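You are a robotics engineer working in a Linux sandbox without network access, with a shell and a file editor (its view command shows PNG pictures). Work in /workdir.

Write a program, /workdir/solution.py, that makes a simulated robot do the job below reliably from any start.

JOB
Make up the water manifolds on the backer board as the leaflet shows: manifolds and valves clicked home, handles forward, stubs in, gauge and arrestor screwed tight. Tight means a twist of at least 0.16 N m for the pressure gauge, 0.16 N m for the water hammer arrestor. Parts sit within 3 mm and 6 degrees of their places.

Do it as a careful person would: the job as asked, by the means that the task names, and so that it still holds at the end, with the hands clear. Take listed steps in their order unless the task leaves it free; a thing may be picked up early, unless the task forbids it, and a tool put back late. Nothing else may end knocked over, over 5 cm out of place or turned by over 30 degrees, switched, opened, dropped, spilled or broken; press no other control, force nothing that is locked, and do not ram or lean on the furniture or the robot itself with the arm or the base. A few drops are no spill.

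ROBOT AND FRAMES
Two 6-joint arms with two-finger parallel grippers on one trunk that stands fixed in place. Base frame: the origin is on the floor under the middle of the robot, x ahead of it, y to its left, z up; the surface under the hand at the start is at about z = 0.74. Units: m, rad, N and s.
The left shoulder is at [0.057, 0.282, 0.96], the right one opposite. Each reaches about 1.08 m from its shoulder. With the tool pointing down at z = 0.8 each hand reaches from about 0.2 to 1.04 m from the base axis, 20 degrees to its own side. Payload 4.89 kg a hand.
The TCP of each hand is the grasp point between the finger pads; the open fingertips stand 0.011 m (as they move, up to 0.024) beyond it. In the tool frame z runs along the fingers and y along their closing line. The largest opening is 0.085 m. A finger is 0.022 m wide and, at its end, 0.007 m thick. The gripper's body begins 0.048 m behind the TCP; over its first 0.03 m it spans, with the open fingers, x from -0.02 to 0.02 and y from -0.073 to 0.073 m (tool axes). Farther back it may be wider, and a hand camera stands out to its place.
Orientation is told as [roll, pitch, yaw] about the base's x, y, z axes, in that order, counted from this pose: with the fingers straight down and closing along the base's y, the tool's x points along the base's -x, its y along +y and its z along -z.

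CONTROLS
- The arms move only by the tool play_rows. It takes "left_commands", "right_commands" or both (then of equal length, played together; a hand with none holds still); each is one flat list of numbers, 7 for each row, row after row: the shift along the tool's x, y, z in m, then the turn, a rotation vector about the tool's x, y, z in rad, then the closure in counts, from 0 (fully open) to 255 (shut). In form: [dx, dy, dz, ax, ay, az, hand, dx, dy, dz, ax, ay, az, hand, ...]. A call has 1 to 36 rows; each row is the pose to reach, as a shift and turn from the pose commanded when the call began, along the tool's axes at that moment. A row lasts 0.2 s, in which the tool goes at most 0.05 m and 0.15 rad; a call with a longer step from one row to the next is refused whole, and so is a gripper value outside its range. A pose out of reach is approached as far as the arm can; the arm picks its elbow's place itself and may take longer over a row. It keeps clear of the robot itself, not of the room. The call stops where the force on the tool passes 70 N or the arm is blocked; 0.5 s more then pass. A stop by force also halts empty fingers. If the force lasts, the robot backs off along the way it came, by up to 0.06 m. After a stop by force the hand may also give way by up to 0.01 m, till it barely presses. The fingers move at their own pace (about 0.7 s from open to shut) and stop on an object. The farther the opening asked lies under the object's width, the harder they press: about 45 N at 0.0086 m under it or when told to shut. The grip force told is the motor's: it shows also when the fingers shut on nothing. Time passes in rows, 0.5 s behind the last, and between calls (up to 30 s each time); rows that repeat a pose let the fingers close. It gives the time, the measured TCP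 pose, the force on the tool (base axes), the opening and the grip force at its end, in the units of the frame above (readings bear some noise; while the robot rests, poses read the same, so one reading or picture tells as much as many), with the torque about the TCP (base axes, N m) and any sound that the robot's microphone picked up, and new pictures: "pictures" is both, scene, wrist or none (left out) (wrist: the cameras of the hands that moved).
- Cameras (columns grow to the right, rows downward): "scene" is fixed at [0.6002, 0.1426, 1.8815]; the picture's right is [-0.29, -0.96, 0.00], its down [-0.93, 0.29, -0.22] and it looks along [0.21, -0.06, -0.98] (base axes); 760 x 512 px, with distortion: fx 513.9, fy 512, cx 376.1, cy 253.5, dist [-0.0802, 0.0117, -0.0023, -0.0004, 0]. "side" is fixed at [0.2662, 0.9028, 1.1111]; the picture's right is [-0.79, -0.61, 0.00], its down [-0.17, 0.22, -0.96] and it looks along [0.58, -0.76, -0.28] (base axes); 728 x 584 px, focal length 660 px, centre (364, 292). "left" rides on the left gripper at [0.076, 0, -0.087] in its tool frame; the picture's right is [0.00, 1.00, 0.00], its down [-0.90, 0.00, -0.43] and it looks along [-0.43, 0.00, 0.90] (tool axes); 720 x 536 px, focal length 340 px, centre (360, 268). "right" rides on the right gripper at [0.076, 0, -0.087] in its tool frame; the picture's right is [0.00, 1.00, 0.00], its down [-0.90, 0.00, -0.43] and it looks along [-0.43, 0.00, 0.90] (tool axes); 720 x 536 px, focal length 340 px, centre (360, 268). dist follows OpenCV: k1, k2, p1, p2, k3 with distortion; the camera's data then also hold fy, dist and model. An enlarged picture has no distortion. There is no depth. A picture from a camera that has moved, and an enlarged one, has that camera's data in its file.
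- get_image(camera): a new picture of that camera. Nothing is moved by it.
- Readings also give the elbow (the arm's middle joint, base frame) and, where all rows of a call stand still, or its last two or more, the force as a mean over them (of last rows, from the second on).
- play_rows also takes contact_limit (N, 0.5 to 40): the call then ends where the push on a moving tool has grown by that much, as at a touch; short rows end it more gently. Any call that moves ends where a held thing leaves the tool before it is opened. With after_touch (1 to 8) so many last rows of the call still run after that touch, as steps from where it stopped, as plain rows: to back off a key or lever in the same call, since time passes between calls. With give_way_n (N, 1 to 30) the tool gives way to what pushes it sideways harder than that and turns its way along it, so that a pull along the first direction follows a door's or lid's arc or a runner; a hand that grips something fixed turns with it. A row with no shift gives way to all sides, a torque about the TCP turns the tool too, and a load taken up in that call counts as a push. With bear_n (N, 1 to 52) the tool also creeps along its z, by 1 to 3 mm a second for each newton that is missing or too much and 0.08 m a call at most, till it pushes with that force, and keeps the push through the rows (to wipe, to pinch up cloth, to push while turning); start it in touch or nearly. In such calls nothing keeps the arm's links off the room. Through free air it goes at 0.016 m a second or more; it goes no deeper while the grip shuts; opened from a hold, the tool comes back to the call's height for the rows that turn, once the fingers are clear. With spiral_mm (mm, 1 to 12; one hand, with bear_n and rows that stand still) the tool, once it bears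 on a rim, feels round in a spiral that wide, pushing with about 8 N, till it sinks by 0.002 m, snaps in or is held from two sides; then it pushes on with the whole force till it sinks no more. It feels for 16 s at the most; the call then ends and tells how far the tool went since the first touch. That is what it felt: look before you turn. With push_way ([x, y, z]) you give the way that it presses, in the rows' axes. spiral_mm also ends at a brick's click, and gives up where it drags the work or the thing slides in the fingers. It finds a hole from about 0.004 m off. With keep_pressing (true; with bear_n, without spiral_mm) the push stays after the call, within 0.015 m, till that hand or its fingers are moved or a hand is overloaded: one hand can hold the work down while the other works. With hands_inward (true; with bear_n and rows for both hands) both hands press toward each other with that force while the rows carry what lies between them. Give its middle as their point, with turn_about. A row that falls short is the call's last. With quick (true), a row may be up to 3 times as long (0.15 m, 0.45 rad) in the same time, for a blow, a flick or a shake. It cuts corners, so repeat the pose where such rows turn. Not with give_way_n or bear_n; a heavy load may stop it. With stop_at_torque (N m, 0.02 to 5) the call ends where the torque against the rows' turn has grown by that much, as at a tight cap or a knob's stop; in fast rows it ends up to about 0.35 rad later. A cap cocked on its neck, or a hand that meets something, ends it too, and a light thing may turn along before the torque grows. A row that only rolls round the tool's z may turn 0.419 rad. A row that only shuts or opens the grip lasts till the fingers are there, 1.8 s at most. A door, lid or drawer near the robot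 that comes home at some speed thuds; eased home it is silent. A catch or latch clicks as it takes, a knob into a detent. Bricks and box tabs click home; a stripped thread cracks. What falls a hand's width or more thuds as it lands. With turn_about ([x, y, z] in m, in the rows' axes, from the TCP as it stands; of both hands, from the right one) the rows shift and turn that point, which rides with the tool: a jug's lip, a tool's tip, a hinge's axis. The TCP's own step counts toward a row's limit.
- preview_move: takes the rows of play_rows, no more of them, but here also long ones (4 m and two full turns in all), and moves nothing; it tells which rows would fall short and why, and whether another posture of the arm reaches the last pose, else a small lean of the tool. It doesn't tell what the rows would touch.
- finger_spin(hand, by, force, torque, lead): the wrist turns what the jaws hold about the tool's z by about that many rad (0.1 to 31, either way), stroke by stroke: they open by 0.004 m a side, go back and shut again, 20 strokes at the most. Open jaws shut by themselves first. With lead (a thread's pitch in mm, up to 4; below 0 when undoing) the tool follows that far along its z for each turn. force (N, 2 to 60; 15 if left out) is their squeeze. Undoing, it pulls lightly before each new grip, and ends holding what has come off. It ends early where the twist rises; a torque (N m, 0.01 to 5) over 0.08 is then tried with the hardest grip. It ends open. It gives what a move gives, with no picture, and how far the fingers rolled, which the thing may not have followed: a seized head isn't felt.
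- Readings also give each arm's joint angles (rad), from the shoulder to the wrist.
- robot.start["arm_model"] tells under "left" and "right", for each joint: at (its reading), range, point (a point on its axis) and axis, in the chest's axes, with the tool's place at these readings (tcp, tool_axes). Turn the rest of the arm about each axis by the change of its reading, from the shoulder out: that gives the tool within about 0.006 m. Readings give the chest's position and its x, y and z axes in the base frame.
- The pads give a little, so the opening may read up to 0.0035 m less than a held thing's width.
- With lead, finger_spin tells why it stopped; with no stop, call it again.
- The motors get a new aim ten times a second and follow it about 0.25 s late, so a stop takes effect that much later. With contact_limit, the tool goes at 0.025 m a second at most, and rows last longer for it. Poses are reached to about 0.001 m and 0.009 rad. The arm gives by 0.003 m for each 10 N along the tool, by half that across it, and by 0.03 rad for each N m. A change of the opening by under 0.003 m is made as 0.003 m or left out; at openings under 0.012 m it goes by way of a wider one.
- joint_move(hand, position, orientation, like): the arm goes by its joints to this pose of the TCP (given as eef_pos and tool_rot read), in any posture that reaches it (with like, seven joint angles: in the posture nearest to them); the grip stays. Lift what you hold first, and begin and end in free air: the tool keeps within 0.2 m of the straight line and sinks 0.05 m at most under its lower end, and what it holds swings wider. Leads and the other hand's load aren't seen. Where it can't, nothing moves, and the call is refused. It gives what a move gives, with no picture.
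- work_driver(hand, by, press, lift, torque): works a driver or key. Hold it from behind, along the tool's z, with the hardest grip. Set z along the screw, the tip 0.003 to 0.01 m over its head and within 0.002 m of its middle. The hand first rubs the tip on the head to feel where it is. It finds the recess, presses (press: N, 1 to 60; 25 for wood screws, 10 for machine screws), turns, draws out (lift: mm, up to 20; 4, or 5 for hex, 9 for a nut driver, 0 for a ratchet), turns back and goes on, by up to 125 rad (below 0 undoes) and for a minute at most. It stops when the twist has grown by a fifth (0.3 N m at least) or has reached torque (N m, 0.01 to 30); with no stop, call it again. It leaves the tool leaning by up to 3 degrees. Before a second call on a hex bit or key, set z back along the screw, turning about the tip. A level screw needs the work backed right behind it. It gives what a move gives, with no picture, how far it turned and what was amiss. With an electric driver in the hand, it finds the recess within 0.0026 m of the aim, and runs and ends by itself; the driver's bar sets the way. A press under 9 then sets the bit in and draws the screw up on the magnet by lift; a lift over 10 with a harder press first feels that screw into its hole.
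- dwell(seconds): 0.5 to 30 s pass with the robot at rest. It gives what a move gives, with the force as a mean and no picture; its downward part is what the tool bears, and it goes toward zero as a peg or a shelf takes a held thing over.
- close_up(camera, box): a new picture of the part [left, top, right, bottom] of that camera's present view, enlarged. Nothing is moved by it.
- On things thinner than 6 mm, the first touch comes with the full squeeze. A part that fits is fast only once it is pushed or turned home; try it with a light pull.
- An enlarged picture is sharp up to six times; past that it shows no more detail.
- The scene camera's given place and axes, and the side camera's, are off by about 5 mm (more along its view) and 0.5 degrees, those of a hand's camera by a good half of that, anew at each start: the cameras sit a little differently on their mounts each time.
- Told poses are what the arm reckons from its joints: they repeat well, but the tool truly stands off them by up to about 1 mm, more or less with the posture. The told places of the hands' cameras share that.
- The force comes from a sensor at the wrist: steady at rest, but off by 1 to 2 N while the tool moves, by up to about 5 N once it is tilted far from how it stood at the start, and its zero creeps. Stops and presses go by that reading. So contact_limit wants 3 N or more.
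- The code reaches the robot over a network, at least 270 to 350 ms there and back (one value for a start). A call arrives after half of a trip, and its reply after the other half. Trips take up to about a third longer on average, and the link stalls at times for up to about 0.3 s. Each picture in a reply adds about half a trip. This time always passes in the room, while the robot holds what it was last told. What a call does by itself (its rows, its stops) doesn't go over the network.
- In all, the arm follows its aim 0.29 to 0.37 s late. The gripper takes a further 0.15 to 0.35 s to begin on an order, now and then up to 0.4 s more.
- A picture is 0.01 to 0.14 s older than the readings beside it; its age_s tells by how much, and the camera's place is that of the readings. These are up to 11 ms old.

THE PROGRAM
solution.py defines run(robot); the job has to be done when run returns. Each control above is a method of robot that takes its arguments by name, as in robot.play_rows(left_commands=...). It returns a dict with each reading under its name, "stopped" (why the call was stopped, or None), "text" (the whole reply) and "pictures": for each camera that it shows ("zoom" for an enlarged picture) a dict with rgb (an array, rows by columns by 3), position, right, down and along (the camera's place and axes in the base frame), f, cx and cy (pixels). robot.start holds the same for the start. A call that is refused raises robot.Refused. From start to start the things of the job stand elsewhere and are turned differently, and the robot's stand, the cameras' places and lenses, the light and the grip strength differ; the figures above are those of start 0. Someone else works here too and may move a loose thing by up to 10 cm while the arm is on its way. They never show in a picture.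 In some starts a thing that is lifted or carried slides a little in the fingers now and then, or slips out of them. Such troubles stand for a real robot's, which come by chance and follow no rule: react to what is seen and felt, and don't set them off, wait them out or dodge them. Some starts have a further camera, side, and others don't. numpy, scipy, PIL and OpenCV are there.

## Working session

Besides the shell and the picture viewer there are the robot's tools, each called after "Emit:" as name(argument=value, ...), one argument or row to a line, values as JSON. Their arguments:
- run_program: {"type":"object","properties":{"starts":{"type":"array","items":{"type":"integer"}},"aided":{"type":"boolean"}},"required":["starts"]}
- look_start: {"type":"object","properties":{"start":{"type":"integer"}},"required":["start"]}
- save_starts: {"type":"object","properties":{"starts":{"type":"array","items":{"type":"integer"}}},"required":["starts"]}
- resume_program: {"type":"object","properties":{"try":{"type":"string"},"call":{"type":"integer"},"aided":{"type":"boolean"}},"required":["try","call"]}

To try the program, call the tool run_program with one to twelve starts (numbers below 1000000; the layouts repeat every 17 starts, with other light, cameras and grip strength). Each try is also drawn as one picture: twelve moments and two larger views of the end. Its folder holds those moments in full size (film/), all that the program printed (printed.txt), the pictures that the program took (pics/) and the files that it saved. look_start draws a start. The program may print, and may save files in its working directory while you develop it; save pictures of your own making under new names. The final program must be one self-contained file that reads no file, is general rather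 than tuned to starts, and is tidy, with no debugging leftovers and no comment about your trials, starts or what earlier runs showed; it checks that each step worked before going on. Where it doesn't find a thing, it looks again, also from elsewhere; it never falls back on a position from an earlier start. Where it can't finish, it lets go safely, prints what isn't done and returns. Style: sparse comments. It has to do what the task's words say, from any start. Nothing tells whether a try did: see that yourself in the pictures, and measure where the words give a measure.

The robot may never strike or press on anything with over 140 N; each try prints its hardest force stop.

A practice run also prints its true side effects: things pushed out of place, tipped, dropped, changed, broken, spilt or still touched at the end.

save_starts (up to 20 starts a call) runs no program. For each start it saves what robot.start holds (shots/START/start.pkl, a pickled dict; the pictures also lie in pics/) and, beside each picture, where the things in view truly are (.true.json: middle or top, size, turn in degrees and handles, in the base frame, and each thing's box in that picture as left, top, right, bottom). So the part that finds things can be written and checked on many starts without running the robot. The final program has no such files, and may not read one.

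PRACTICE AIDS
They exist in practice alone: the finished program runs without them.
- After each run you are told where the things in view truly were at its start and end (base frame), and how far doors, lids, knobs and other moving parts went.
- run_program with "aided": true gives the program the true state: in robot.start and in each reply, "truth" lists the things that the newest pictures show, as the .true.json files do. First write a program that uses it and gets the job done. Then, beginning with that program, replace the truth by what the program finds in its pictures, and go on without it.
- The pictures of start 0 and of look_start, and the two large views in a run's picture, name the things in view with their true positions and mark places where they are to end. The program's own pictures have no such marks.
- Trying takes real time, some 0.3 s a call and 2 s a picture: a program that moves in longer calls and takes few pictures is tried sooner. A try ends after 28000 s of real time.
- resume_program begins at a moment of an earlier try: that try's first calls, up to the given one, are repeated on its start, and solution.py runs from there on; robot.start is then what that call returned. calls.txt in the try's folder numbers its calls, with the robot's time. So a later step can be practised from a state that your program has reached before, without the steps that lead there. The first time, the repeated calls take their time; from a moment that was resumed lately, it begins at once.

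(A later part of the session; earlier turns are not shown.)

```bash
cd /workdir && cat src/c_vision.py src/e_things.py
```

```text
# ---------------------------------------------------------------- seeing

def ramp(x, low, high):
    return np.clip((x - low) / (high - low), 0, 1)


def camera_pose(picture):
    axes = np.array([picture[k] for k in ('right', 'down', 'along')]).T
    return pose(Rotation.from_matrix(axes).as_matrix(), picture['position'])


def stitched(pictures, directions, f):
    """One picture from enlargements of a fixed camera; later ones cover earlier ones."""
    low, high = directions.min(0) * f, directions.max(0) * f
    size = (high - low).astype(int)
    rgb, seen = np.zeros((*size[::-1], 3), np.uint8), np.zeros(size[::-1], np.uint8)
    for picture in pictures:
        k = f / picture['f']
        warp = np.c_[k * np.eye(2), -low - 0.5 - k * (np.array([picture['cx'], picture['cy']]) - 0.5)]
        cv2.warpAffine(picture['rgb'], warp, size, rgb, borderMode=cv2.BORDER_TRANSPARENT)
        cv2.warpAffine(np.ones(picture['rgb'].shape[:2], np.uint8), warp, size, seen, borderMode=cv2.BORDER_TRANSPARENT)
    return {**pictures[0], 'rgb': rgb, 'seen': seen, 'f': f, 'cx': -low[0], 'cy': -low[1]}


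class View:
    """One undistorted picture. Colours are judged against the bench's tint in that camera."""

    def __init__(self, picture, tint, mount):
        self.told = camera_pose(picture)
        self.frame = self.told @ mount
        self.f, self.centre, self.tint = picture['f'], np.array([picture['cx'], picture['cy']]) - 0.5, tint
        self.levels = [picture['rgb'].astype(np.float32)]
        for _ in range(4):
            self.levels.append(cv2.pyrDown(self.levels[-1]))
        self.levels[0] = cv2.GaussianBlur(self.levels[0], (0, 0), 0.7)
        self.size = np.array(picture['rgb'].shape[1::-1])
        self.seen = picture.get('seen', np.ones(self.size[::-1], np.uint8))
        self.blockers = []

    @property
    def eye(self):
        return self.frame[:3, 3]

    def project(self, points):
        local = (points - self.eye) @ self.frame[:3, :3]
        return local[..., :2] / np.maximum(local[..., 2:], 1e-3) * self.f + self.centre

    def holds(self, uv, margin=1):
        inside = np.clip(uv, margin, self.size - 1 - margin)
        return (inside == uv).all(-1) & (self.seen[inside[..., 1].astype(int), inside[..., 0].astype(int)] > 0)

    def at_height(self, uv, z):
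        rays = np.c_[(uv - self.centre) / self.f, np.ones(len(uv))] @ self.frame[:3, :3].T
        return self.eye + rays * (z - self.eye[2]) / np.minimum(rays[:, 2:], -1e-3)

    def pixel(self, point):
        return max((point - self.eye) @ self.frame[:3, 2], 0.03) / self.f

    def level(self, point, size):
        return int(np.clip(np.log2(size / self.pixel(point)) + 0.3, 0, 4))

    def colours(self, uv, level=0):
        return cv2.remap(self.levels[level], (uv / 2 ** level).astype(np.float32), None, cv2.INTER_LINEAR,
                         borderMode=cv2.BORDER_REPLICATE)

    def likeness(self, rgb):
        """How much each colour looks like each stuff, from 0 to 1."""
        r, g, b = np.moveaxis(np.log((rgb + 4) / (self.tint + 4)).astype(np.float32), -1, 0)
        hue, strength = np.degrees(np.arctan2(b - g, r - g)), np.hypot(b - g, r - g)
        light = np.exp(np.maximum(np.maximum(r, g), b - 0.2))
        lit, glare = ramp(rgb.max(-1), 12, 28), ramp(rgb[..., :2].min(-1), 235, 250)
        pale = ramp(rgb.max(-1), 150, 240) * (1 + 1.5 * ramp(self.tint[0], 225, 250) * (1 - glare))
        red = ramp(hue, -25, -13) * ramp(hue, 55, 35) * ramp(r - g + 0.09 * pale, 0.16, 0.32) * lit
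        blue = ramp(b - r + 0.08 * pale, 0.45, 0.65) * lit
        copper = ramp(hue, -68, -56) * ramp(hue, -11, -23) * ramp(strength, 0.17, 0.32) * lit
        brass = ramp(hue, -52, -64) * ramp(g - b + np.maximum(g - r, 0), 0.17, 0.36) * lit
        plain = 1 - np.maximum(np.maximum(red, blue), np.maximum(copper, brass))
        black = ramp(light, 0.78, 0.5) * plain
        white = ramp(rgb[..., 2], *np.minimum(self.tint[2] * np.array([1.1, 1.4]), [215, 245])) * plain
        red, blue, brass, copper = np.maximum([red, blue, brass, np.maximum(copper, 0.5 * red)], 0.5 * glare)
        return np.stack([plain - black, red, blue, brass, copper, black, white, np.zeros_like(red)], axis=-1)

    def hidden(self, points, blockers):
        covered = np.zeros(len(points), bool)
        for shape, T in [*self.blockers, *blockers]:
            eye, local = apply(inv(T), self.eye), apply(inv(T), points)
            to = shape.middle - eye
            if (to @ to - (unit(local - eye) @ to) ** 2 < shape.radius ** 2).any():
                covered |= ~shape.shows(eye, local)
        return covered


class StuffMap:
    """A coarse map of a view's stuffs, less those that known things account for."""

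    def __init__(self, view, near, known=(), size=1.5 * MM):
        level = view.level(near, size)
        self.view, self.scale = view, 2 ** level
        self.map = view.likeness(view.levels[level])
        self.open = view.seen[::self.scale, ::self.scale].copy()
        self.open[[0, -1]] = self.open[:, [0, -1]] = 0
        unexplained = np.ones((UNKNOWN + 1, *self.open.shape), np.uint8)
        for shape, T in view.blockers:
            for corners in shape.solids:
                self.blank(self.open, apply(T, corners))
        for shape, T in known:
            for corners, stuff in zip(shape.solids, shape.stuff):
                if stuff != WOOD:
                    self.blank(self.open if stuff == UNKNOWN else unexplained[stuff], apply(T, corners))
        self.map *= np.moveaxis(unexplained * self.open, 0, -1)

    def blank(self, mask, corners):
        if ((corners - self.view.eye) @ self.view.frame[:3, 2] > 0.01).all():
            uv = (self.view.project(corners) / self.scale).round().astype(np.int32)
            cv2.fillConvexPoly(mask, cv2.convexHull(uv), 0)
            cv2.polylines(mask, [cv2.convexHull(uv)], True, 0, 3)

    def read(self, points, stuff):
        uv = self.view.project(points)
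        u, v = np.moveaxis(np.clip(uv / self.scale + 0.5, 0, np.array(self.open.shape[::-1]) - 1).astype(int), -1, 0)
        return self.map[v, u, stuff], self.open[v, u]

    def score(self, shape, poses, count=40):
        """How well the colours suit each pose: each stuff where it belongs, and not just outside."""
        index, bare = (probes[..., :count] for probes in shape.probes)
        area = np.bincount(shape.skin_stuff)[shape.skin_stuff[index[:, 0]]]
        index = index.ravel()
        stuff, halo = shape.skin_stuff[index], shape.skin[index] + 4 * MM * shape.skin_normal[index]
        outside = (shape.distance(halo) > 3 * MM) & (stuff != WOOD) & (stuff != BLACK)
        scores = []
        for T in np.array_split(poses, len(poses) // 1500 + 1):
            at = apply(T, shape.skin[index])
            facing = (shape.skin_normal[index] @ np.swapaxes(T[:, :3, :3], 1, 2) * unit(self.view.eye - at)).sum(-1)
            like, seen = self.read(at, stuff)
            shown = bare[((apply(inv(T), self.view.eye) - shape.middle) @ BEARINGS.T).argmax(1)]
            weight = np.maximum(facing.reshape(shown.shape) * shown, 1e-6)
            match = (np.where(seen, like, 0.4).reshape(weight.shape) * weight).sum(2) / weight.sum(2)
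            share = np.sqrt(weight.sum(2) * area)
            leak = ramp(self.read(apply(T, halo), stuff)[0], 0.5, 1)
            rim = np.maximum(0.4 - abs(facing), 0) * outside
            scores.append(np.exp((share * np.log(match + 0.02)).sum(1) / share.sum(1))
                          * (1 - 0.8 * (leak * rim).sum(1) / (rim.sum(1) + 1e-6)))
        return np.concatenate(scores)

    def spots(self, stuff, z, pitch, area):
        v, u = np.nonzero(self.map[..., stuff] > 0.55)
        points = self.view.at_height(np.c_[u, v] * self.scale, z)
        points = points[((points[:, :2] > area[0]) & (points[:, :2] < area[1])).all(1)]
        return points[np.unique((points[:, :2] / pitch).round() @ [1, 1e5], return_index=True)[1]]


def nudged(shape, T, twists):
    """Poses turned about the shape's middle and shifted, by twists in base axes."""
    return shift(twists[..., 3:]) @ about(apply(T, shape.middle), spin(twists[..., :3])) @ T


def polish(shape, T, maps, spread, rounds=6, tries=80):
    """Random search for the pose near T that suits the colours best."""
    rng = np.random.default_rng(0)
    for n in range(rounds):
        twists = rng.normal(size=(tries, 6)) * spread * 0.15 ** (n / rounds)
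        twists[0] = 0
        poses = nudged(shape, T, twists)
        scores = np.mean([m.score(shape, poses, 100) for m in maps], axis=0)
        T = poses[scores.argmax()]
    return T, scores.max()


def outline(shape, T, view, blockers, most=450):
    """Visible edge points with their directions along and across, and the stuffs on either side."""
    eye = apply(inv(T), view.eye)
    rays = unit(shape.edge_at - eye)
    front = np.einsum('eki,ei->ek', shape.edge_sides, rays) < 0
    sharp = (shape.edge_sides[:, 0] * shape.edge_sides[:, 1]).sum(1) < 0.6
    keep = (front[:, 0] != front[:, 1]) | (front.all(1) & sharp)
    keep &= (abs((rays * shape.edge_way).sum(1)) < 0.97) & view.holds(view.project(apply(T, shape.edge_at)), 4)
    index = np.random.default_rng(0).permutation(np.flatnonzero(keep))[:2 * most]
    at, way = shape.edge_at[index], shape.edge_way[index]
    across = unit(np.cross(way, rays[index]))
    depth, solid = shape.cast(eye, unit(np.vstack([at + s * 0.3 * MM * across for s in (0, -1, 1)]) - eye))
    solid = solid.reshape(3, -1)[1:].T
    keep = (depth[:len(at)] > norm(at - eye, axis=1) - 0.5 * MM) & (solid == shape.edge_solid[index, None]).any(1)
    at, way, across = apply(T, at), way @ T[:3, :3].T, across @ T[:3, :3].T
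    keep &= ~view.hidden(np.vstack([at + s * 1.5 * MM * across for s in (-1, 1)]), blockers).reshape(2, -1).any(0)
    keep = np.flatnonzero(keep)[:most]
    return at[keep], way[keep], across[keep], np.where(solid < 0, UNKNOWN, shape.stuff[solid])[keep]


def match_edges(shape, T, view, blockers, reach):
    """For each outline point: the plane of the picture's edge, the distance to it, and a weight."""
    at, way, across, stuff = outline(shape, T, view, blockers)
    if not len(at):
        return at, at, np.zeros(0), np.zeros(0)
    step = max(reach / 8, 0.7 * view.pixel(at.mean(0)))
    level, offsets = view.level(at.mean(0), step), np.arange(-12, 13)
    line = at[:, None] + offsets[:, None] * step * across[:, None]
    rgb = np.mean([view.colours(view.project(line + s * min(2 * step, 0.7 * MM) * way[:, None]), level)
                   for s in (-1, 0, 1)], axis=0)
    like, rows = view.likeness(rgb), np.arange(len(at))
    side = like[rows, :, stuff[:, 0]] - like[rows, :, stuff[:, 1]]
    change = np.clip(ndimage.correlate1d(side, [1, 1, 1, 0, 0, 0, -1, -1, -1], axis=1) / 3, 0, 1)
    slope = norm(np.gradient(rgb, axis=1), axis=2)
    contrast = ramp(slope / (ndimage.uniform_filter1d(rgb.mean(2), 7, axis=1) + 30), 0.01, 0.25) ** 0.5
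    peak = (slope == ndimage.maximum_filter1d(slope, 3, axis=1)) & (abs(offsets) < 10)
    merit = peak * contrast * (0.25 + 0.75 * change)
    best = np.clip((merit * np.exp(-offsets ** 2 / 90)).argmax(1), 1, len(offsets) - 2)
    before, here, after = (slope[rows, best + k] for k in (-1, 0, 1))
    fine = np.clip(0.5 * (after - before) / np.maximum(2 * here - before - after, 1e-6), -1, 1)
    normal = unit(np.cross(way, at + ((offsets[best] + fine) * step)[:, None] * across - view.eye))
    return at, normal, ((view.eye - at) * normal).sum(1), merit[rows, best]


def robust_step(jacobian, miss, weight, scale, pull, spread):
    """Least squares with outliers played down and a prior that pulls the step towards `pull`."""
    step = np.zeros(jacobian.shape[1])
    for s in (3, 2, 1.4, 1, 1):
        w = weight / (1 + ((miss - jacobian @ step) / (s * scale)) ** 2) ** 2 / (scale + 0.4 * MM) ** 2
        step = np.linalg.solve(jacobian.T * w @ jacobian + np.diag(spread ** -2.0),
                               jacobian.T * w @ miss + pull / spread ** 2)
    return step


def fit(shape, T, views, spread, blockers=(), reaches=(5, 3, 1.8, 1, 0.8)):
    """Draws the shape's outline onto the pictures' edges. Gives the pose and its edge support."""
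    first = T
    for reach in np.array(reaches) * MM:
        middle = apply(T, shape.middle)
        matches = [match_edges(shape, T, view, blockers, reach) for view in views]
        scale = np.concatenate([np.full(len(m[0]), max(reach / 5, view.pixel(middle)))
                                for m, view in zip(matches, views)])
        at, normal, miss, weight = map(np.concatenate, zip(*matches))
        if len(at) < 15:
            return T, 0.0
        jacobian = np.c_[np.cross(at - middle, normal), normal]
        pull = np.r_[rotvec(first @ inv(T)), apply(first, shape.middle) - middle]
        step = robust_step(jacobian, miss, weight, scale, pull, spread)
        T = nudged(shape, T, step)
    return T, np.mean((abs(miss - jacobian @ step) < scale + 0.3 * MM) & (weight > 0.05))


def in_sight(shape, T, view, blockers):
    """Skin points that the view shows, and their share of those that it would show with nothing in the way."""
    at = apply(T, shape.skin)
    index = np.flatnonzero((shape.skin_normal @ T[:3, :3].T * unit(view.eye - at)).sum(1) > 0.3)[:900]
    index = index[shape.shows(apply(inv(T), view.eye), shape.skin[index])]
    shown = view.holds(view.project(at[index])) & ~view.hidden(at[index], blockers)
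    return index[shown], shown.sum() / max(len(shown), 1)


def colour_match(shape, T, views, blockers=()):
    """How far the visible solids have the colours that they should have."""
    found, solids = [], []
    for view in views:
        index = in_sight(shape, T, view, blockers)[0]
        index = index[shape.skin_stuff[index] != UNKNOWN]
        if len(index):
            at = apply(T, shape.skin[index])
            rgb = view.colours(view.project(at[None]), view.level(at[0], 0.7 * MM))[0]
            solids += list(shape.skin_solid[index])
            found += list(view.likeness(rgb)[np.arange(len(index)), shape.skin_stuff[index]])
    if len(solids) < 10:
        return 0.0
    count = np.bincount(solids)
    match = np.bincount(solids, found) / np.maximum(count, 1)
    return np.exp(np.average(np.log(0.12 + 0.88 * match), weights=np.sqrt(count)))


def fit_mount(shape, T, views, mount, blockers=()):
    """Fits the pose of a thing that lies flat together with the error of a hand camera's mount."""
    first, spread = T, np.r_[[0.1] * 3, 0.05, 0.05, 0.1 * MM, [0.4 * DEG] * 3, [3 * MM] * 3]
    for reach in np.array([9, 6, 4, 3, 2, 1.5, 1.5]) * MM:
        middle, rows = apply(T, shape.middle), []
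        for view in views:
            at, normal, miss, weight = match_edges(shape, T, view, blockers, reach)
            local, way = apply(inv(view.frame), at), normal @ view.frame[:3, :3]
            rows.append((np.c_[np.cross(at - middle, normal), normal, -np.cross(local, way), -way], miss, weight))
        pull = np.r_[np.zeros(5), apply(first, shape.middle)[2] - middle[2], -rotvec(mount), -mount[:3, 3]]
        step = robust_step(*map(np.concatenate, zip(*rows)), max(reach / 4, 0.8 * MM), pull, spread)
        T, mount = nudged(shape, T, step[:6]), mount @ shift(step[9:]) @ spin(step[6:9])
        for view in views:
            view.frame = view.told @ mount
    return T, mount


# ---------------------------------------------------------------- the things on the bench

BENCH_WIDTH, BLOCK_TOP, STUB_HEIGHT = 1.235, 36 * MM, 57 * MM
HOLES = np.array([(x, y, 0) for x in (-55, 0, 55) for y in (-27.5, 27.5)]) * MM
UPRIGHT, LYING = np.eye(4), turn(EY, -90 * DEG)
RESTING = np.r_[1.5 * DEG, 1.5 * DEG, 10 * DEG, 8 * MM, 8 * MM, 1 * MM]
ANYHOW = np.r_[[10 * DEG] * 3, [8 * MM] * 3]
FOUND, LIKELY, SURE = 0.52, 0.62, 0.72
Hold = collections.namedtuple('Hold', 'at width cost frame rolls firm', defaults=(0, UPRIGHT, 24, True))


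class Kind:
    """A sort of thing: its shape, how it lies as a rule and after a fall, and where it can be gripped."""

    def __init__(self, name, shape, stuff, rests=(UPRIGHT,), falls=(), holds=(), sort=None):
        self.name, self.shape, self.stuff, self.holds, self.sort = name, shape, stuff, holds, sort
        self.round = sort in ('screw', 'stub')
        self.twins = (UPRIGHT, DOWN) if sort in ('valve', 'stub') else (UPRIGHT,)
        self.rests, self.falls = ([self.rested(R) for R in poses] for poses in (rests, falls))

    def rested(self, T):
        """The same attitude, resting on the plane z = 0 over the origin."""
        T = pose(T[:3, :3], np.zeros(3)) @ shift(-self.shape.middle)
        return shift(-apply(T, self.shape.corners)[:, 2].min() * EZ) @ T

    def nearest(self, T, like):
        """Of the poses that come to the same as T, the one most like the given one."""
        T = max((T @ twin for twin in self.twins), key=lambda U: np.sum(U[:3, :3] * like[:3, :3]))
        R = inv(T) @ like
        return T @ turn(EZ, self.round * np.arctan2(R[1, 0] - R[0, 1], R[0, 0] + R[1, 1]))

    def guesses(self, stuffs, rest, floor, area):
        """Resting poses that put the thing's telling colour on a spot of that colour."""
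        shape = self.shape
        yaws = np.arange(0, 2 * np.pi, np.clip(7 * MM / shape.radius, 3 * DEG, 15 * DEG))
        pitch = max(7 * MM, shape.radius / 20)
        if self.round and abs(rest[2, 2]) > 0.99:
            yaws, pitch = yaws[:1], 2.5 * MM
        own = apply(rest, shape.skin[(shape.skin_stuff == self.stuff) & (shape.skin_normal @ rest[2, :3] > 0.6)])
        own = own[own[:, 2] > own[:, 2].max() - 12 * MM]
        anchor = own[norm(own - own.mean(0), axis=1).argmin()]
        spots = stuffs.spots(self.stuff, floor + anchor[2], pitch, area)
        return (shift(spots)[:, None] @ turn(EZ, yaws) @ shift(-anchor) @ rest).reshape(-1, 4, 4)

    def search(self, view, floor, area, count=1, known=(), terrain=None):
        """Up to `count` things of this kind as (pose, sureness). With a terrain they may have fallen on it."""
        shape = self.shape
        stuffs = StuffMap(view, np.r_[np.mean(area, axis=0), floor], known, np.clip(shape.radius / 30, 1 * MM, 3 * MM))
        ways = itertools.product(self.rests + self.falls * bool(terrain), np.arange(4 if terrain else 1) * 17.5 * MM)
        poses = []
        for rest, height in ways:
            batch = self.guesses(stuffs, rest, floor + height, area)
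            if terrain and len(batch):
                room = terrain.room(terrain.fine, apply(batch, shape.skin[:40]))
                batch = batch[(room < 10 * MM) & ((room > -12 * MM) | (height == 0))]
            if len(batch) > 3000:
                batch = batch[np.argsort(-stuffs.score(shape, batch, 12))[:max(3000, len(batch) // 20)]]
            poses.append(batch)
        poses = np.concatenate(poses)
        return self.best(poses, view, stuffs, count, known, bool(terrain)) if len(poses) else []

    def best(self, poses, view, stuffs, count, known, fallen):
        shape, found = self.shape, []
        scores, middles = stuffs.score(shape, poses, 60), apply(poses, shape.middle)
        spread = np.r_[np.array([fallen, fallen, 1]) * 5 * MM / shape.radius, 4 * MM, 4 * MM, 0]
        for tries in range(count + 8):
            if scores.max() < 0.1 or sum(sure > SURE for _, sure in found) >= count and tries > count:
                break
            here, tried = norm((middles - middles[scores.argmax()])[:, :2], axis=1) < 30 * MM, []
            while len(tried) < 4 and (scores * here).max() > 0.05:
                T = poses[(scores * here).argmax()]
                alike = np.max([np.einsum('nij,ij->n', poses[:, :3, :3], (T @ twin)[:3, :3]) for twin in self.twins], 0)
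                scores[here & (alike > 2.3)] = 0
                T = polish(shape, T, [stuffs], spread, 4, 50)[0]
                tried.append(self.refine(T, [view], ANYHOW if fallen else RESTING, known, True))
            scores[here] = 0
            T, sure = max(tried, key=lambda pair: pair[1])
            sure *= 0.6 + 0.4 * ramp(in_sight(shape, T, view, known)[1], 0.2, 0.6)
            rivals = [pair for pair in found if norm(apply(T, shape.middle) - apply(pair[0], shape.middle)) < 0.025]
            if sure > max([FOUND] + [other for _, other in rivals]):
                found = [pair for pair in found if not any(pair is rival for rival in rivals)] + [(T, sure)]
        return sorted(found, key=lambda pair: -pair[1])[:count]

    def refine(self, T, views, spread, blockers=(), loose=False):
        """The fitted pose and how sure that is, from 0 to 1. A loose valve's handle may be on any side."""
        def fitted(start):
            T, support = fit(self.shape, start, views, spread, blockers)
            return T, np.sqrt(support * colour_match(self.shape, T, views, blockers))

        tried = [fitted(T @ R) for R in turn(EZ, np.arange(3 if self.sort == 'screw' else 1) * 20 * DEG)]
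        if self.sort == 'valve' and loose and FOUND / 2 < tried[0][1] < SURE + 0.08:
            T = tried[0][0]
            turned = [about(T[:3, 3], turn(EZ, np.pi)) @ T, *T @ turn(EZ, np.arange(1, 18) * 20 * DEG)]
            T, sure = fitted(max(turned, key=lambda T: colour_match(self.shape, T, views, blockers)))
            tried.append((T, sure - 0.03))
        return max(tried, key=lambda pair: pair[1])

    def relocate(self, T, views, spread, blockers=(), loose=False):
        """Like refine, but reaches farther where the first fit is poor."""
        best = self.refine(T, views, spread, blockers, loose)
        if best[1] < SURE + 0.1:
            maps = [StuffMap(view, apply(T, self.shape.middle), blockers) for view in views]
            reach = np.r_[np.minimum(spread[:3], 7 * MM / self.shape.radius), spread[3:]]
            other = self.refine(polish(self.shape, T, maps, reach)[0], views, spread, blockers, loose)
            best = other if other[1] > best[1] + 0.02 else best
        return best


class Thing:
    def __init__(self, kind):
        self.kind, self.shape, self.name = kind, kind.shape, kind.name
        self.T = self.place = self.columns = None
        self.handled = None

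    def left_at(self, T):
        self.T = self.handled = T

    def seen_at(self, T):
        """Takes a sighting over. Of two like ends, the top is the one that it was; parts are laid out with x up."""
        if self.handled is not None:
            T = self.kind.nearest(T, self.handled)
        elif T[2, 0] < -0.5:
            T = T @ self.kind.twins[-1]
        if self.kind.round and abs(T[2, 2]) < 0.95:
            T = T @ turn(EZ, np.arctan2(T[2, 1], T[2, 0]))
        self.T, self.handled = T, None if self.handled is None else T

    @property
    def middle(self):
        return apply(self.T, self.shape.middle)

    @property
    def body(self):
        return self.shape, self.T


def make_kinds():
    """All kinds, the easiest to recognise first."""
    colours, sides = ((BLUE, 'cold'), (RED, 'hot')), turn(EX, np.array([-90, 90]) * DEG)
    kinds = {'board': Kind('backer board', board_shape(), BLUE),
             'leaflet': Kind('leaflet', leaflet_shape(), WOOD),
             'block': Kind('stub block', Shape([(box((-86, 86), (-56, 56), (0, 36)), WOOD)], 8), WOOD)}
    for colour, word in colours:
        middle = LENGTH[colour] / 2 - 5
        holds = [Hold((middle + x, 0, 15), 26, abs(x) / 50, rolls=2) for x in (0, -25, 25)]
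        holds += [Hold((middle + x, 0, 13), 26, 0.5, side, 2) for side in sides for x in (-28, 28)]
        kinds['manifold', colour] = Kind(word + ' manifold', manifold_shape(colour), colour, [UPRIGHT, *sides],
                                         holds=holds + [Hold((middle, 0, 47), 16, 1.5)], sort='manifold')
    for colour, word in colours:
        rolled = LYING @ turn(EZ, np.array([8, 35, 62, 90]) * DEG)
        holds = [Hold((0, 0, 21), 25, 0, turn(EZ, 22.5 * DEG), 8), Hold((0, 0, 21), 26.3, 0.2, firm=False),
                 Hold((0, 0, -21), 26.3, 0.2, DOWN, firm=False)]
        kinds['valve', colour] = Kind(word + ' valve', valve_shape(colour), colour, [UPRIGHT, rolled[0]], rolled[1:],
                                      holds, 'valve')
    kinds['arrestor'] = Kind('water hammer arrestor', arrestor_shape(), COPPER, [UPRIGHT, LYING], [DOWN],
                             [Hold((0, 0, 50), 28), Hold((0, 0, 32), 28, 0.15)], 'screw')
    kinds['gauge'] = Kind('pressure gauge', gauge_shape(), WHITE,
                          holds=[Hold((0, 0, 32), 43), Hold((0, 0, 7), 23, 3, firm=False)], sort='screw')
    kinds['fallen gauge'] = Kind('pressure gauge', gauge_shape(), BRASS, [LYING, DOWN], [turn(EY, 62 * DEG)],
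                                 sort='screw')
    for colour, word in colours:
        kinds['stub', colour] = Kind(word + ' stub', stub_shape(colour), colour, [UPRIGHT, LYING],
                                     holds=[Hold((0, 0, 28), 16), Hold((0, 0, -28), 16, 0, DOWN)], sort='stub')
        kinds['stub top', colour] = Kind(word + ' stub', stub_shape(colour, -21), colour, sort='stub')
    return kinds


def grid(xs, ys, z):
    x, y = np.meshgrid(xs, ys, indexing='ij')
    return np.stack([x, y, np.full(x.shape, z)], axis=-1)


def bench_tint(views, top, bodies):
    """The bench top's colour in these views of one camera."""
    points, colours = grid(np.arange(0.6, 1.0, 0.006), np.arange(-0.5, 0.55, 0.006), top).reshape(-1, 3), []
    for view in views:
        seen = points[view.holds(view.project(points))]
        colours += [view.colours(view.project(seen[None]))[0][~view.hidden(seen, bodies)]] if len(seen) else []
    colours = np.vstack([*colours, np.zeros((0, 3))])
    return np.median(colours if len(colours) > 50 else views[0].levels[3].reshape(-1, 3), axis=0)


def find_edges(view, top):
    """The bench's front, right and left edges."""
    def rise(points):
        uv = view.project(points)
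        rgb = np.log(view.colours(uv, view.level(points[0, 0], 4 * MM)) + 4)
        warm = np.ma.masked_array(2 * (rgb[..., 0] - rgb[..., 2]) + rgb[..., 1], ~view.holds(uv))
        steps = np.ma.median(np.clip(warm[6:] - warm[:-6], -0.8, 0.8), axis=1).filled(0)
        return np.pad(ndimage.uniform_filter1d(steps, 5), 3)
    xs, ys = np.arange(0.3, 0.72, 0.003), np.arange(-0.8, -0.42, 0.003)
    front = xs[rise(grid(xs, np.arange(-0.48, 0.48, 0.01), top)).argmax()]
    ends = [rise(grid(np.arange(0.04, 0.45, 0.01) + front, ys + d, top).swapaxes(0, 1)) for d in (0, BENCH_WIDTH)]
    right = ys[(ends[0] - ends[1]).argmax()]
    return front, right, right + BENCH_WIDTH


def find_leaflet(view, top, known):
    """Matches the pattern of the leaflet's drawings and blank margins."""
    def sheet_points(patches):
        rng = np.random.default_rng(0)
        points = [rng.uniform((u0, v0, 0), (u1, v1, 0), (int(np.sqrt((u1 - u0) * (v1 - v0)) / 3), 3))
                  for u0, u1, v0, v1 in patches]
        return apply(LEAFLET_LEAN, np.vstack(points) * MM)
    stuffs = StuffMap(view, np.array([1.0, 0, top]), size=3 * MM)
    grey = view.levels[int(np.log2(stuffs.scale))][..., 1] + 1
    paper = cv2.morphologyEx(grey, cv2.MORPH_CLOSE, np.ones((35, 35)))
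    stuffs.map[..., BLACK] = cv2.blur(ramp(grey / paper, 0.8, 0.5), (3, 3))
    for shape, T in known:
        stuffs.blank(stuffs.open, apply(T, shape.corners))
    ink, blank = sheet_points(LEAFLET_INK), sheet_points(LEAFLET_BLANK)

    def score(poses):
        (dark, seen), (soiled, clear) = (stuffs.read(apply(poses, points), BLACK) for points in (ink, blank))
        return np.where(seen, dark, 0.35).mean(-1) - np.where(clear, soiled, 0.15).mean(-1)

    best, span = shift([1.0, 0, top]) @ turn(EZ, -90 * DEG), np.array([0.3, 0.3, 30 * DEG])
    for count in (41, 11, 11):
        steps = np.linspace(-1, 1, count)
        places = shift(grid(steps * span[0], steps * span[1], 0).reshape(-1, 3))
        poses = np.array([places @ best @ turn(EZ, yaw) for yaw in np.linspace(-1, 1, 11) * span[2]])
        scores = np.array([score(row) for row in poses])
        best, span = poses.reshape(-1, 4, 4)[scores.argmax()], span * [4 / count, 4 / count, 0.3]
    return best if scores.max() > 0.25 else None
```

```bash
cd /workdir && cat src/f_terrain.py src/g_bench.py
```

```text
# ---------------------------------------------------------------- obstacles

class Terrain:
    """Heights of everything on the bench, with growing margins: fine, coarse, ample and wide."""
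    CELL, LOW, CELLS = 2 * MM, np.array([0.1, -0.9]), (700, 900)

    def __init__(self, things, top, wall):
        self.wall = wall
        self.fine = np.full(self.CELLS, top + 1 * MM, np.float32)
        for thing in things:
            for cells, heights in self.columns(thing):
                self.fine[cells] = np.maximum(self.fine[cells], heights)
        self.coarse, self.ample = self.widened(self.fine, 4) + 5 * MM, self.widened(self.fine, 9) + 16 * MM
        self.wide = self.widened(self.fine, 22)

    @staticmethod
    def widened(heights, cells):
        return cv2.dilate(heights, np.ones((2 * cells + 1,) * 2, np.uint8))

    def columns(self, thing):
        if thing.columns is None or thing.columns[0] is not thing.T:
            patches = []
            for corners, planes in zip(thing.shape.solids, thing.shape.planes):
                corners, planes = apply(thing.T, corners)[:, :2], planes @ inv(thing.T)
                low, high = self.cell(corners.min(0) - 4 * MM), self.cell(corners.max(0) + 4 * MM) + 1
                points = grid(*(self.LOW[k] + self.CELL * np.arange(low[k], high[k]) for k in (0, 1)), 0)
                margin = (2.5 - 1.5 * abs(planes[:, 2])) * MM
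                up = np.where(abs(planes[:, 2]) < 1e-4, 1e-4, planes[:, 2])
                z = (margin - points @ planes[:, :3].T - planes[:, 3]) / up
                roof, floor = z[..., up > 0].min(-1), z[..., up < 0].max(-1)
                patches.append((np.s_[low[0]:high[0], low[1]:high[1]], np.where(roof > floor, roof, 0)))
            thing.columns = thing.T, patches
        return thing.columns[1]

    def cell(self, xy):
        return np.clip(((xy - self.LOW) / self.CELL + 0.5).astype(int), 0, np.array(self.CELLS) - 1)

    def height(self, heights, points):
        cell = self.cell(points[..., :2])
        return heights[cell[..., 0], cell[..., 1]]

    def room(self, heights, points):
        """The least clearance of each set of points."""
        return np.minimum(points[..., 2] - self.height(heights, points), points[..., 1] - self.wall).min(-1)


@functools.cache
def gripper_points(width):
    """Points on the pads, on the linkage behind them and on the rest of the hand."""
    shape = gripper_shape(width)
    points = np.vstack([shape.corners, shape.skin, shape.edge_at])
    tip = fingertip(width * MM)

    def thinned(points, pitch):
        return points[np.sort(np.unique((points / pitch).round(), axis=0, return_index=True)[1])]
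    near = np.vstack([points[points[:, 2] > tip - 0.001], points[points[:, 2] > tip - 0.036]])
    return thinned(near, 4.5 * MM), thinned(points[points[:, 2] <= tip - 0.036], 16 * MM)


def segment_distance(points, a, b):
    way = (b - a)[..., None, :]
    along = np.clip(((points - a[..., None, :]) * way).sum(-1) / (way * way).sum(-1), 0, 1)
    return norm(points - a[..., None, :] - along[..., None] * way, axis=-1).min(-1)


def arm_room(arm, tools, terrain, give=0.0):
    """Clearance of wrist and forearm from the room and from the robot itself; and what is in reach."""
    q, reachable = arm.joints(tools)
    elbow, first, second, third = arm.links(q)[1]
    balls = np.stack([elbow, (elbow + first) / 2, first, first + 0.15 * (first - second), second, third], axis=-2)
    hand = apply(tools, np.array([[0, 0, 0], [0, 0.06, -0.05], [0, -0.06, -0.05], [0.08, 0, -0.1], [0, 0, -0.13]]))
    everything = np.concatenate([balls[..., 2:, :], hand], axis=-2)
    parked = apply(arm.home, np.array([[0, 0, -0.02], [0, 0, -0.27]])) * [1, -1, 1]
    trunk = np.maximum(everything[..., 0] - 0.29, everything[..., 2] - 1.12).min(-1)
    own = np.min([trunk, segment_distance(hand, elbow, first) - 0.085, segment_distance(everything, *parked) - 0.17], 0)
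    return np.minimum(terrain.room(terrain.wide, balls) - 0.055, own + give), reachable


def hand_room(tools, opening, terrain):
    """Clearance of the gripper at work, with the fingers allowed close to things."""
    pads, body = gripper_points(round(opening / MM))
    return np.minimum(terrain.room(terrain.fine, apply(tools, pads)), terrain.room(terrain.coarse, apply(tools, body)))


# ---------------------------------------------------------------- what is where, and getting about

# Ways round obstacles: how far up, how far back towards the shoulder, and whether the tool is set upright.
DETOURS = ((0, 0, 0), (0.03, 0, 0), (0.06, 0, 0), (0.1, 0.02, 0), (0.04, 0.1, 0), (0.15, 0.08, 0), (0.1, 0.2, 0),
           (0.25, 0.25, 0), (0.05, 0, 1), (0.12, 0.03, 1), (0.2, 0.15, 1))


class Seat:
    """Where a part belongs, in the board's frame, and the seat of the part that it goes on."""

    def __init__(self, kind, colour, x, z, host=None):
        self.kind, self.host, self.part, self.done = kind, host, None, False
        self.place = shift(np.array([INLET_END + x, ROW[colour], CLIP_FLOOR + z]) * MM)


def make_seats(kinds):
    """All seats, in the leaflet's order."""
    manifolds = {colour: Seat(kinds['manifold', colour], colour, 0, 0) for colour in (BLUE, RED)}
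    screws = [Seat(kinds[key], colour, LENGTH[colour] - 30, BOSS_TOP + 1, manifolds[colour])
              for key, colour in (('arrestor', RED), ('gauge', BLUE))]
    outlets = [(colour, x) for colour in manifolds for x in OUTLETS[colour]]
    valves = [Seat(kinds['valve', colour], colour, x, 67, manifolds[colour]) for colour, x in outlets]
    stubs = [Seat(kinds['stub', colour], colour, x, 123, valve) for (colour, x), valve in zip(outlets, valves)]
    return [*manifolds.values(), *screws, *valves, *stubs]


class Bench:
    def __init__(self, robot):
        self.robot, self.top = robot, 0.74
        self.arms = [Arm(robot, 'left'), Arm(robot, 'right')]
        self.kinds = make_kinds()
        self.board, self.leaflet, self.block = (Thing(self.kinds[key]) for key in ('board', 'leaflet', 'block'))
        self.seats = make_seats(self.kinds)
        self.parts = [Thing(seat.kind) for seat in self.seats]
        self.front, self.right, self.left = 0.4, -0.7, 0.7
        self.tints, self.scene_mount = {}, np.eye(4)
        self.bad_spots, self.failures = [], []

    def things(self, *without):
        held = [arm.held for arm in self.arms]
        return [thing for thing in (self.board, self.leaflet, self.block, *self.parts)
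                if thing.T is not None and thing not in without and thing not in held]

    def loose(self):
        return [part for part in self.parts if part.place is None]

    def missing(self):
        return [part for part in self.loose() if part.T is None]

    def open_seats(self, kind):
        return [self.board.T @ seat.place for seat in self.seats if seat.kind is kind and seat.part is None
                and self.board.T is not None and (seat.host is None or seat.host.part)]

    def bodies(self, *without):
        return [thing.body for thing in self.things(*without)]

    def terrain(self, *without):
        return Terrain(self.things(*without), self.top, self.right - 0.055)

    def levelled(self, T):
        return shift([T[0, 3], T[1, 3], self.top]) @ turn(EZ, np.arctan2(T[1, 0], T[0, 0]))

    def move_board(self, T):
        self.board.T = self.levelled(T)
        for part in self.parts:
            if part.place is not None:
                part.T = self.board.T @ part.place

    def free_room(self, arm, tools, terrain, heights, width):
        """Clearance of the arm and of what it carries; and what is in reach."""
        points = np.vstack(gripper_points(round(width / MM)))
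        room, reachable = arm_room(arm, tools, terrain, 0.012)
        if arm.held:
            shape = arm.held.shape
            points = np.vstack([points, apply(arm.in_hand, np.vstack([shape.skin[:250], shape.corners[::5]]))])
        return np.minimum(room, terrain.room(heights, apply(tools, points))), reachable

    def route(self, arm, goal, width):
        """The legs of a free way to the goal, as low and as direct as may be. A load stays over the bench."""
        terrain, ends = self.terrain(), np.array([arm.tool, goal])
        brink = min(self.front + 0.05, *ends[:, 0, 3]) - 0.01 if arm.held else 0

        def detour(T, up, back, upright):
            T = about(T[:3, 3], swing(T[:3, 2], -EZ)) @ T if upright else T
            for more in (0, 0.02, 0.05, 0.1) * (up > 0):
                via = arm.within_reach(shift(up * EZ - (back + more) * unit((T[:3, 3] - arm.base) * [1, 1, 0])) @ T)
                if arm.joints(via)[1]:
                    return via
            return T

        @functools.cache
        def leg(a, b, margin):
            heights = getattr(terrain, margin)
            least = np.minimum(self.free_room(arm, ends, terrain, heights, width)[0] - 1.5 * MM, 0)
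            for straight in (True, False):
                path = arm.path(vias[a], vias[b], straight)
                near = norm(path[:, None, :3, 3] - ends[:, :3, 3], axis=2)
                room, reachable = self.free_room(arm, path, terrain, heights, width)
                reachable = (reachable | (near < 0.02).any(1)) & (path[:, 0, 3] > brink)
                if reachable.all() and (room >= ((near < 0.045) * least).min(1)).all():
                    return [path]
            return None

        vias = {(k, way): detour(ends[k], *way) for k in (0, 1) for way in DETOURS}
        for margin in ('ample', 'coarse'):
            for one, two in sorted(itertools.product(DETOURS, repeat=2), key=np.sum):
                stops = list(dict.fromkeys([(0, DETOURS[0]), (0, one), (1, two), (1, DETOURS[0])]))
                if all(leg(a, b, margin) for a, b in zip(stops, stops[1:])):
                    return [leg(a, b, margin)[0] for a, b in zip(stops, stops[1:])]
        raise Blocked(f'there is no free way for the {arm.name} hand')

    def travel(self, arm, goal, opening=None):
        if goal is not arm.home:
            self.park(self.arms[arm is self.arms[0]])
        goal = arm.within_reach(goal)
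        for _ in range(3):
            legs = self.route(arm, goal, max(arm.width, opening or 0))
            stopped = arm.play([row for path in legs for row in paced(path, 0.7 if arm.held else 1)] + [goal], opening)
            far, turned = gap(arm.tool, goal)
            if stopped or far < 8 * MM and turned < 3 * DEG:
                break
        if far > 8 * MM or turned > 3 * DEG:
            raise Blocked(f'the {arm.name} hand did not get there ({stopped})')

    def park(self, arm):
        for _ in range(5):
            if gap(arm.tool, arm.home)[0] < 0.02:
                return
            try:
                return self.travel(arm, arm.home)
            except Blocked:
                way = unit(unit((arm.home - arm.tool)[:3, 3]) + EZ)
                arm.glide(shift(0.04 * way) @ arm.tool, contact_limit=8)
        raise Setback(f'the {arm.name} hand cannot get clear')


# ---------------------------------------------------------------- looking

class Lookout(Bench):
    def enlarge(self, camera, picture, points, aim=np.eye(4)):
        """An enlarged picture around these points, given how the camera has moved since `picture`."""
        local = apply(inv(aim @ camera_pose(picture)), points)
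        local[:, 2] = np.maximum(local[:, 2], 0.02)
        lens = np.array([[picture['f'], 0, picture['cx']], [0, picture.get('fy', picture['f']), picture['cy']], EZ])
        uv = cv2.projectPoints(local, np.zeros(3), np.zeros(3), lens, picture.get('dist', np.zeros(5)))[0][:, 0]
        size = np.array(picture['rgb'].shape[1::-1])
        uv = np.clip(uv, 0, size)
        half = size / 2 * np.clip((np.ptp(uv, axis=0) / size).max(), 1 / 5, 1)
        middle = np.clip((uv.min(0) + uv.max(0)) / 2, half, size - half)
        corners = np.r_[middle - half, middle + half].round().astype(int).tolist()
        return self.robot.close_up(camera=camera, box=corners)['pictures']['zoom']

    def hand_view(self, arm, points, margin=0.015):
        points = (np.asarray(points)[:, None] + margin * np.vstack([np.eye(3), -np.eye(3)])).reshape(-1, 3)
        picture = self.enlarge(arm.name, arm.picture, points, arm.tool @ arm.camera @ inv(camera_pose(arm.picture)))
        view = View(picture, self.tints.get(arm.name), arm.mount)
        arm.camera_places.append(inv(arm.tool) @ view.told)
        arm.tool = view.told @ inv(arm.told_camera)
        view.blockers = [(gripper_shape(round(arm.width / MM)), arm.tool)]
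        if view.tint is None:
            view.tint = bench_tint([view], self.top, self.bodies())
        return view

    def scene_view(self):
        """The whole bench from the scene camera, in enlarged tiles, with both hands out of the way."""
        for arm in self.arms:
            self.park(arm)
        whole = self.robot.start['pictures']['scene']
        xs, ys = np.linspace(0.4, 1.15, 3), np.linspace(-0.72, 0.75, 5)
        tiles = [grid(xs[i:i + 2] + [-0.02, 0.02], ys[j:j + 2] + [-0.02, 0.02], self.top).reshape(-1, 3)
                 for i in range(2) for j in range(4)]
        bench = grid([0.35, 1.45], [-0.82, 0.82], self.top).reshape(-1, 3)
        local = apply(inv(camera_pose(whole)), bench)
        picture = stitched([self.enlarge('scene', whole, points) for points in (bench, *tiles)],
                           local[:, :2] / local[:, 2:], 1100)
        view = View(picture, None, self.scene_mount)
        view.tint = bench_tint([view], self.top, self.bodies())
        view.blockers = [(gripper_shape(round(arm.width / MM)), arm.tool) for arm in self.arms]
        return view

    def go_and_look(self, arm, target, distance, heading=0, tilt=0):
        """Brings the hand's camera to look at a point; heading and tilt are wishes, counted from the arm's own."""
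        headings, tilts, scales = (a.ravel() for a in np.meshgrid(
            np.arange(-180, 180, 15) * DEG, np.arange(-30, 61, 15) * DEG, [1, 1.25, 1.6]))
        tools = turn(EZ, headings) @ turn(EY, -tilts) @ DOWN
        aim = apply(arm.camera, np.outer(scales * distance, unit([0, -0.13, 1])))
        tools[:, :3, 3] = target - np.einsum('nij,nj->ni', tools[:, :3, :3], aim)
        terrain = self.terrain()
        room, reachable = self.free_room(arm, tools, terrain, terrain.ample, FULL_WIDTH)
        off = np.angle(np.exp(1j * (headings - np.arctan2(*(target - arm.base)[1::-1]) + arm.side * heading)))
        cost = np.where(reachable & (room > 0.01), abs(off) + abs(tilts - tilt) + scales, np.inf)
        if cost.min() == np.inf:
            raise Setback(f'the {arm.name} hand finds no place to look from')
        self.travel(arm, tools[cost.argmin()], FULL_WIDTH)

    def calibrate(self, arm):
        """Finds how the hand's camera really sits, from several views of the board. Gives the board's pose."""
        board, views = self.board, []
        for heading, tilt in np.array([(0, 20), (70, -10), (0, -20), (-70, 10), (-140, -15)]) * DEG:
            self.go_and_look(arm, board.middle + 0.05 * arm.side * EY, 0.3, heading, tilt)
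            views.append(self.hand_view(arm, apply(board.T, board.shape.corners)))
        tint, others = bench_tint(views, self.top, self.bodies()), self.bodies(board)
        for view in views:
            view.tint = tint
        T = board.kind.relocate(board.T, views[1:3], RESTING, others)[0]
        T, mount = fit_mount(board.shape, self.levelled(T), views, arm.mount, others)
        agreement = [board.kind.refine(T, [view], RESTING / 20, others)[1] for view in views]
        log('calibrate', arm.name, T[:3, 3] * 1e3, mount[:3, 3] * 1e3, rotvec(mount) / DEG, np.array(agreement))
        if np.sort(agreement)[1] < FOUND:
            raise Lost(board)
        arm.mount, self.tints[arm.name] = mount, tint
        return self.levelled(T)

    def get_bearings(self):
        """Calibrates both hand cameras, then the scene camera against them."""
        seen = self.board.T
        for arm in self.arms:
            if arm.name not in self.tints:
                T = self.calibrate(arm)
                for thing in self.things():
                    thing.T = T @ inv(seen) @ thing.T
                scene = camera_pose(self.robot.start['pictures']['scene'])
                self.scene_mount, seen = inv(scene) @ T @ inv(seen) @ scene @ self.scene_mount, T

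    def bench_area(self):
        return np.array([[self.front - 0.02, self.right - 0.02], [self.front + 0.75, self.left + 0.02]])

    def area_round(self, point, radius):
        return np.clip(point[:2] + np.array([[-radius], [radius]]), *self.bench_area())

    def find_board(self, view, area):
        """Looks for the board together with all that is mounted on it."""
        kind, mounted = self.board.kind, [part for part in self.parts if part.place is not None]
        if mounted:
            solids = list(zip(kind.shape.solids, kind.shape.stuff))
            solids += [(apply(part.place, corners), stuff) for part in mounted
                       for corners, stuff in zip(part.shape.solids, part.shape.stuff)]
            kind = Kind(kind.name, Shape(solids, 7), BLUE)
        for T, _ in kind.search(view, self.top, area, 1, self.bodies(self.board, *mounted)):
            self.move_board(T)
            return True
        return False

    def settled(self, shape, T, view):
        """A thing that is seen in the bench top, or just over it, lies on it."""
        low, ray = apply(T, shape.corners)[:, 2].min() - self.top, T[:3, 3] - view.eye
        return shift(-ray * low / ray[2]) @ T if low < 6 * MM else T

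    def find_parts(self, kind, count, view, area, fallen, known):
        """Up to `count` loose parts of a kind as (pose, sureness)."""
        ways, bodies = [(kind, self.top, None)], [thing.body for thing in known]
        if kind.sort == 'stub':
            ways = [(self.kinds['stub top', kind.stuff], self.top + BLOCK_TOP, None)] + ways * fallen
        found = []
        if fallen:
            terrain = Terrain(known, self.top, -np.inf)
            ways.append((kind, self.top, terrain))
            ways += [(self.kinds['fallen gauge'], self.top, terrain)] * (kind is self.kinds['gauge'])
            found = [kind.relocate(T, [view], ANYHOW, bodies) for T in self.open_seats(kind)]
            found = [(T, sure - 0.1) for T, sure in found if sure > SURE]
        for way, floor, terrain in ways:
            found += [(T, sure - 0.05 * bool(terrain)) for T, sure in way.search(view, floor, area, count, bodies, terrain)]
        best = []
        for T, sure in sorted(found, key=lambda pair: -pair[1]):
            T = self.settled(kind.shape, T, view)
            if all(norm(apply(T, kind.shape.middle) - apply(U, kind.shape.middle)) > 0.025 for U, _ in best):
                best.append((T, sure))
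        return best[:count]

    def spot(self, view, area, fallen, least):
        """Looks for the missing parts in one view; gives the places of doubtful sightings."""
        if self.leaflet.T is None:
            self.leaflet.T = find_leaflet(view, self.top, self.bodies())
        doubts = []
        for kind in self.kinds.values():
            wanted = [part for part in self.missing() if part.kind is kind]
            found = self.find_parts(kind, len(wanted), view, area, fallen, self.things()) if wanted else []
            log('spot', kind.name, len(wanted), *[(T[:3, 3] * 1e3, sure) for T, sure in found]) if wanted else 0
            for T, sure in found:
                if sure > least:
                    wanted.sort(key=lambda part: 0.2 if part.handled is None else gap(part.handled, T)[0])
                    wanted.pop(0).seen_at(T)
                else:
                    doubts.append(apply(T, kind.shape.middle))
        self.place_block()
        return doubts

    def place_block(self):
        """Puts the block's holes under the stubs that stand in it."""
        stubs = [part for part in self.loose() if part.T is not None and part.kind.sort == 'stub'
                 and abs(part.T[2, 2]) > 0.96 and part.handled is None]
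        if len(stubs) >= 2:
            at = np.array([part.middle * [1, 1, 0] for part in stubs])
            poses = (shift(at)[:, None, None] @ turn(EZ, np.arange(90) * 2 * DEG)[:, None] @ shift(-HOLES)).reshape(-1, 4, 4)
            miss = norm(apply(poses, HOLES)[:, :, None] - at, axis=-1).min(1).clip(0, 0.02).sum(1)
            if self.block.T is not None:
                miss += 0.1 * norm(poses[:, :2, 3] - self.block.T[:2, 3], axis=1)
            self.block.T = self.levelled(poses[miss.argmin()])
            holes = apply(self.block.T, HOLES + STUB_HEIGHT * EZ)
            for part in stubs:
                off = norm(holes - part.middle, axis=1)
                if 5 * MM < off.min() < 20 * MM:
                    part.T = shift(holes[off.argmin()])

    def look_about(self, hints):
        """Hand camera views with their areas: first of the hinted places, then all over the bench."""
        stations = grid(self.front + np.array([0.12, 0.4]), np.linspace(self.left - 0.15, self.right + 0.15, 5), 0)
        stations = list(stations.swapaxes(0, 1).reshape(-1, 3))
        for points, heading, tilt in ((hints, 0, 15), (hints, 90, 0), (stations, 0, 15), (stations, 90, 0)):
            for point in points:
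                point = np.r_[point[:2], self.top]
                for arm in self.arms[::1 if point[1] > 0 else -1]:
                    try:
                        self.go_and_look(arm, point, 0.33, heading * DEG, tilt * DEG)
                    except Setback:
                        continue
                    yield self.hand_view(arm, [point], 0.3), self.area_round(point, 0.25)
                    break

    def survey(self, lost=()):
        """Checks what is known against the scene camera and looks for the rest, with the hands if need be."""
        view, first = self.scene_view(), self.board.T is None
        if first:
            self.front, self.right, self.left = find_edges(view, self.top)
        lost = list(lost)
        for thing in (self.board, *self.loose()):
            if thing.T is not None and thing not in lost:
                T, sure = thing.kind.refine(thing.T, [view], RESTING, self.bodies(thing, *lost))
                lost += [thing] * bool(sure < FOUND - 0.1 or gap(T, thing.T)[0] > 10 * MM)
        hints = [thing.middle for thing in lost if thing.T is not None]
        for part in set(lost) & set(self.loose()):
            part.T = None
        located = not (first or self.board in lost) or self.find_board(view, self.bench_area())
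        doubts = self.spot(view, self.bench_area(), False, LIKELY if first else SURE)
        if not first:
            doubts = self.spot(view, self.bench_area(), True, SURE)
        log('survey', [thing.name for thing in lost], [thing.name for thing in self.missing()], view=view, bodies=self.bodies(self.leaflet))
        if not located and not any(self.find_board(*sight) for sight in self.look_about(hints)):
            raise Stuck('the backer board is not found')
        self.get_bearings()
        if self.missing():
            for view, area in self.look_about(doubts + hints):
                self.spot(view, area, True, LIKELY)
                log('sweep', area.mean(0), [thing.name for thing in self.missing()], view=view, bodies=self.bodies(self.leaflet))
                if not self.missing():
                    break
```

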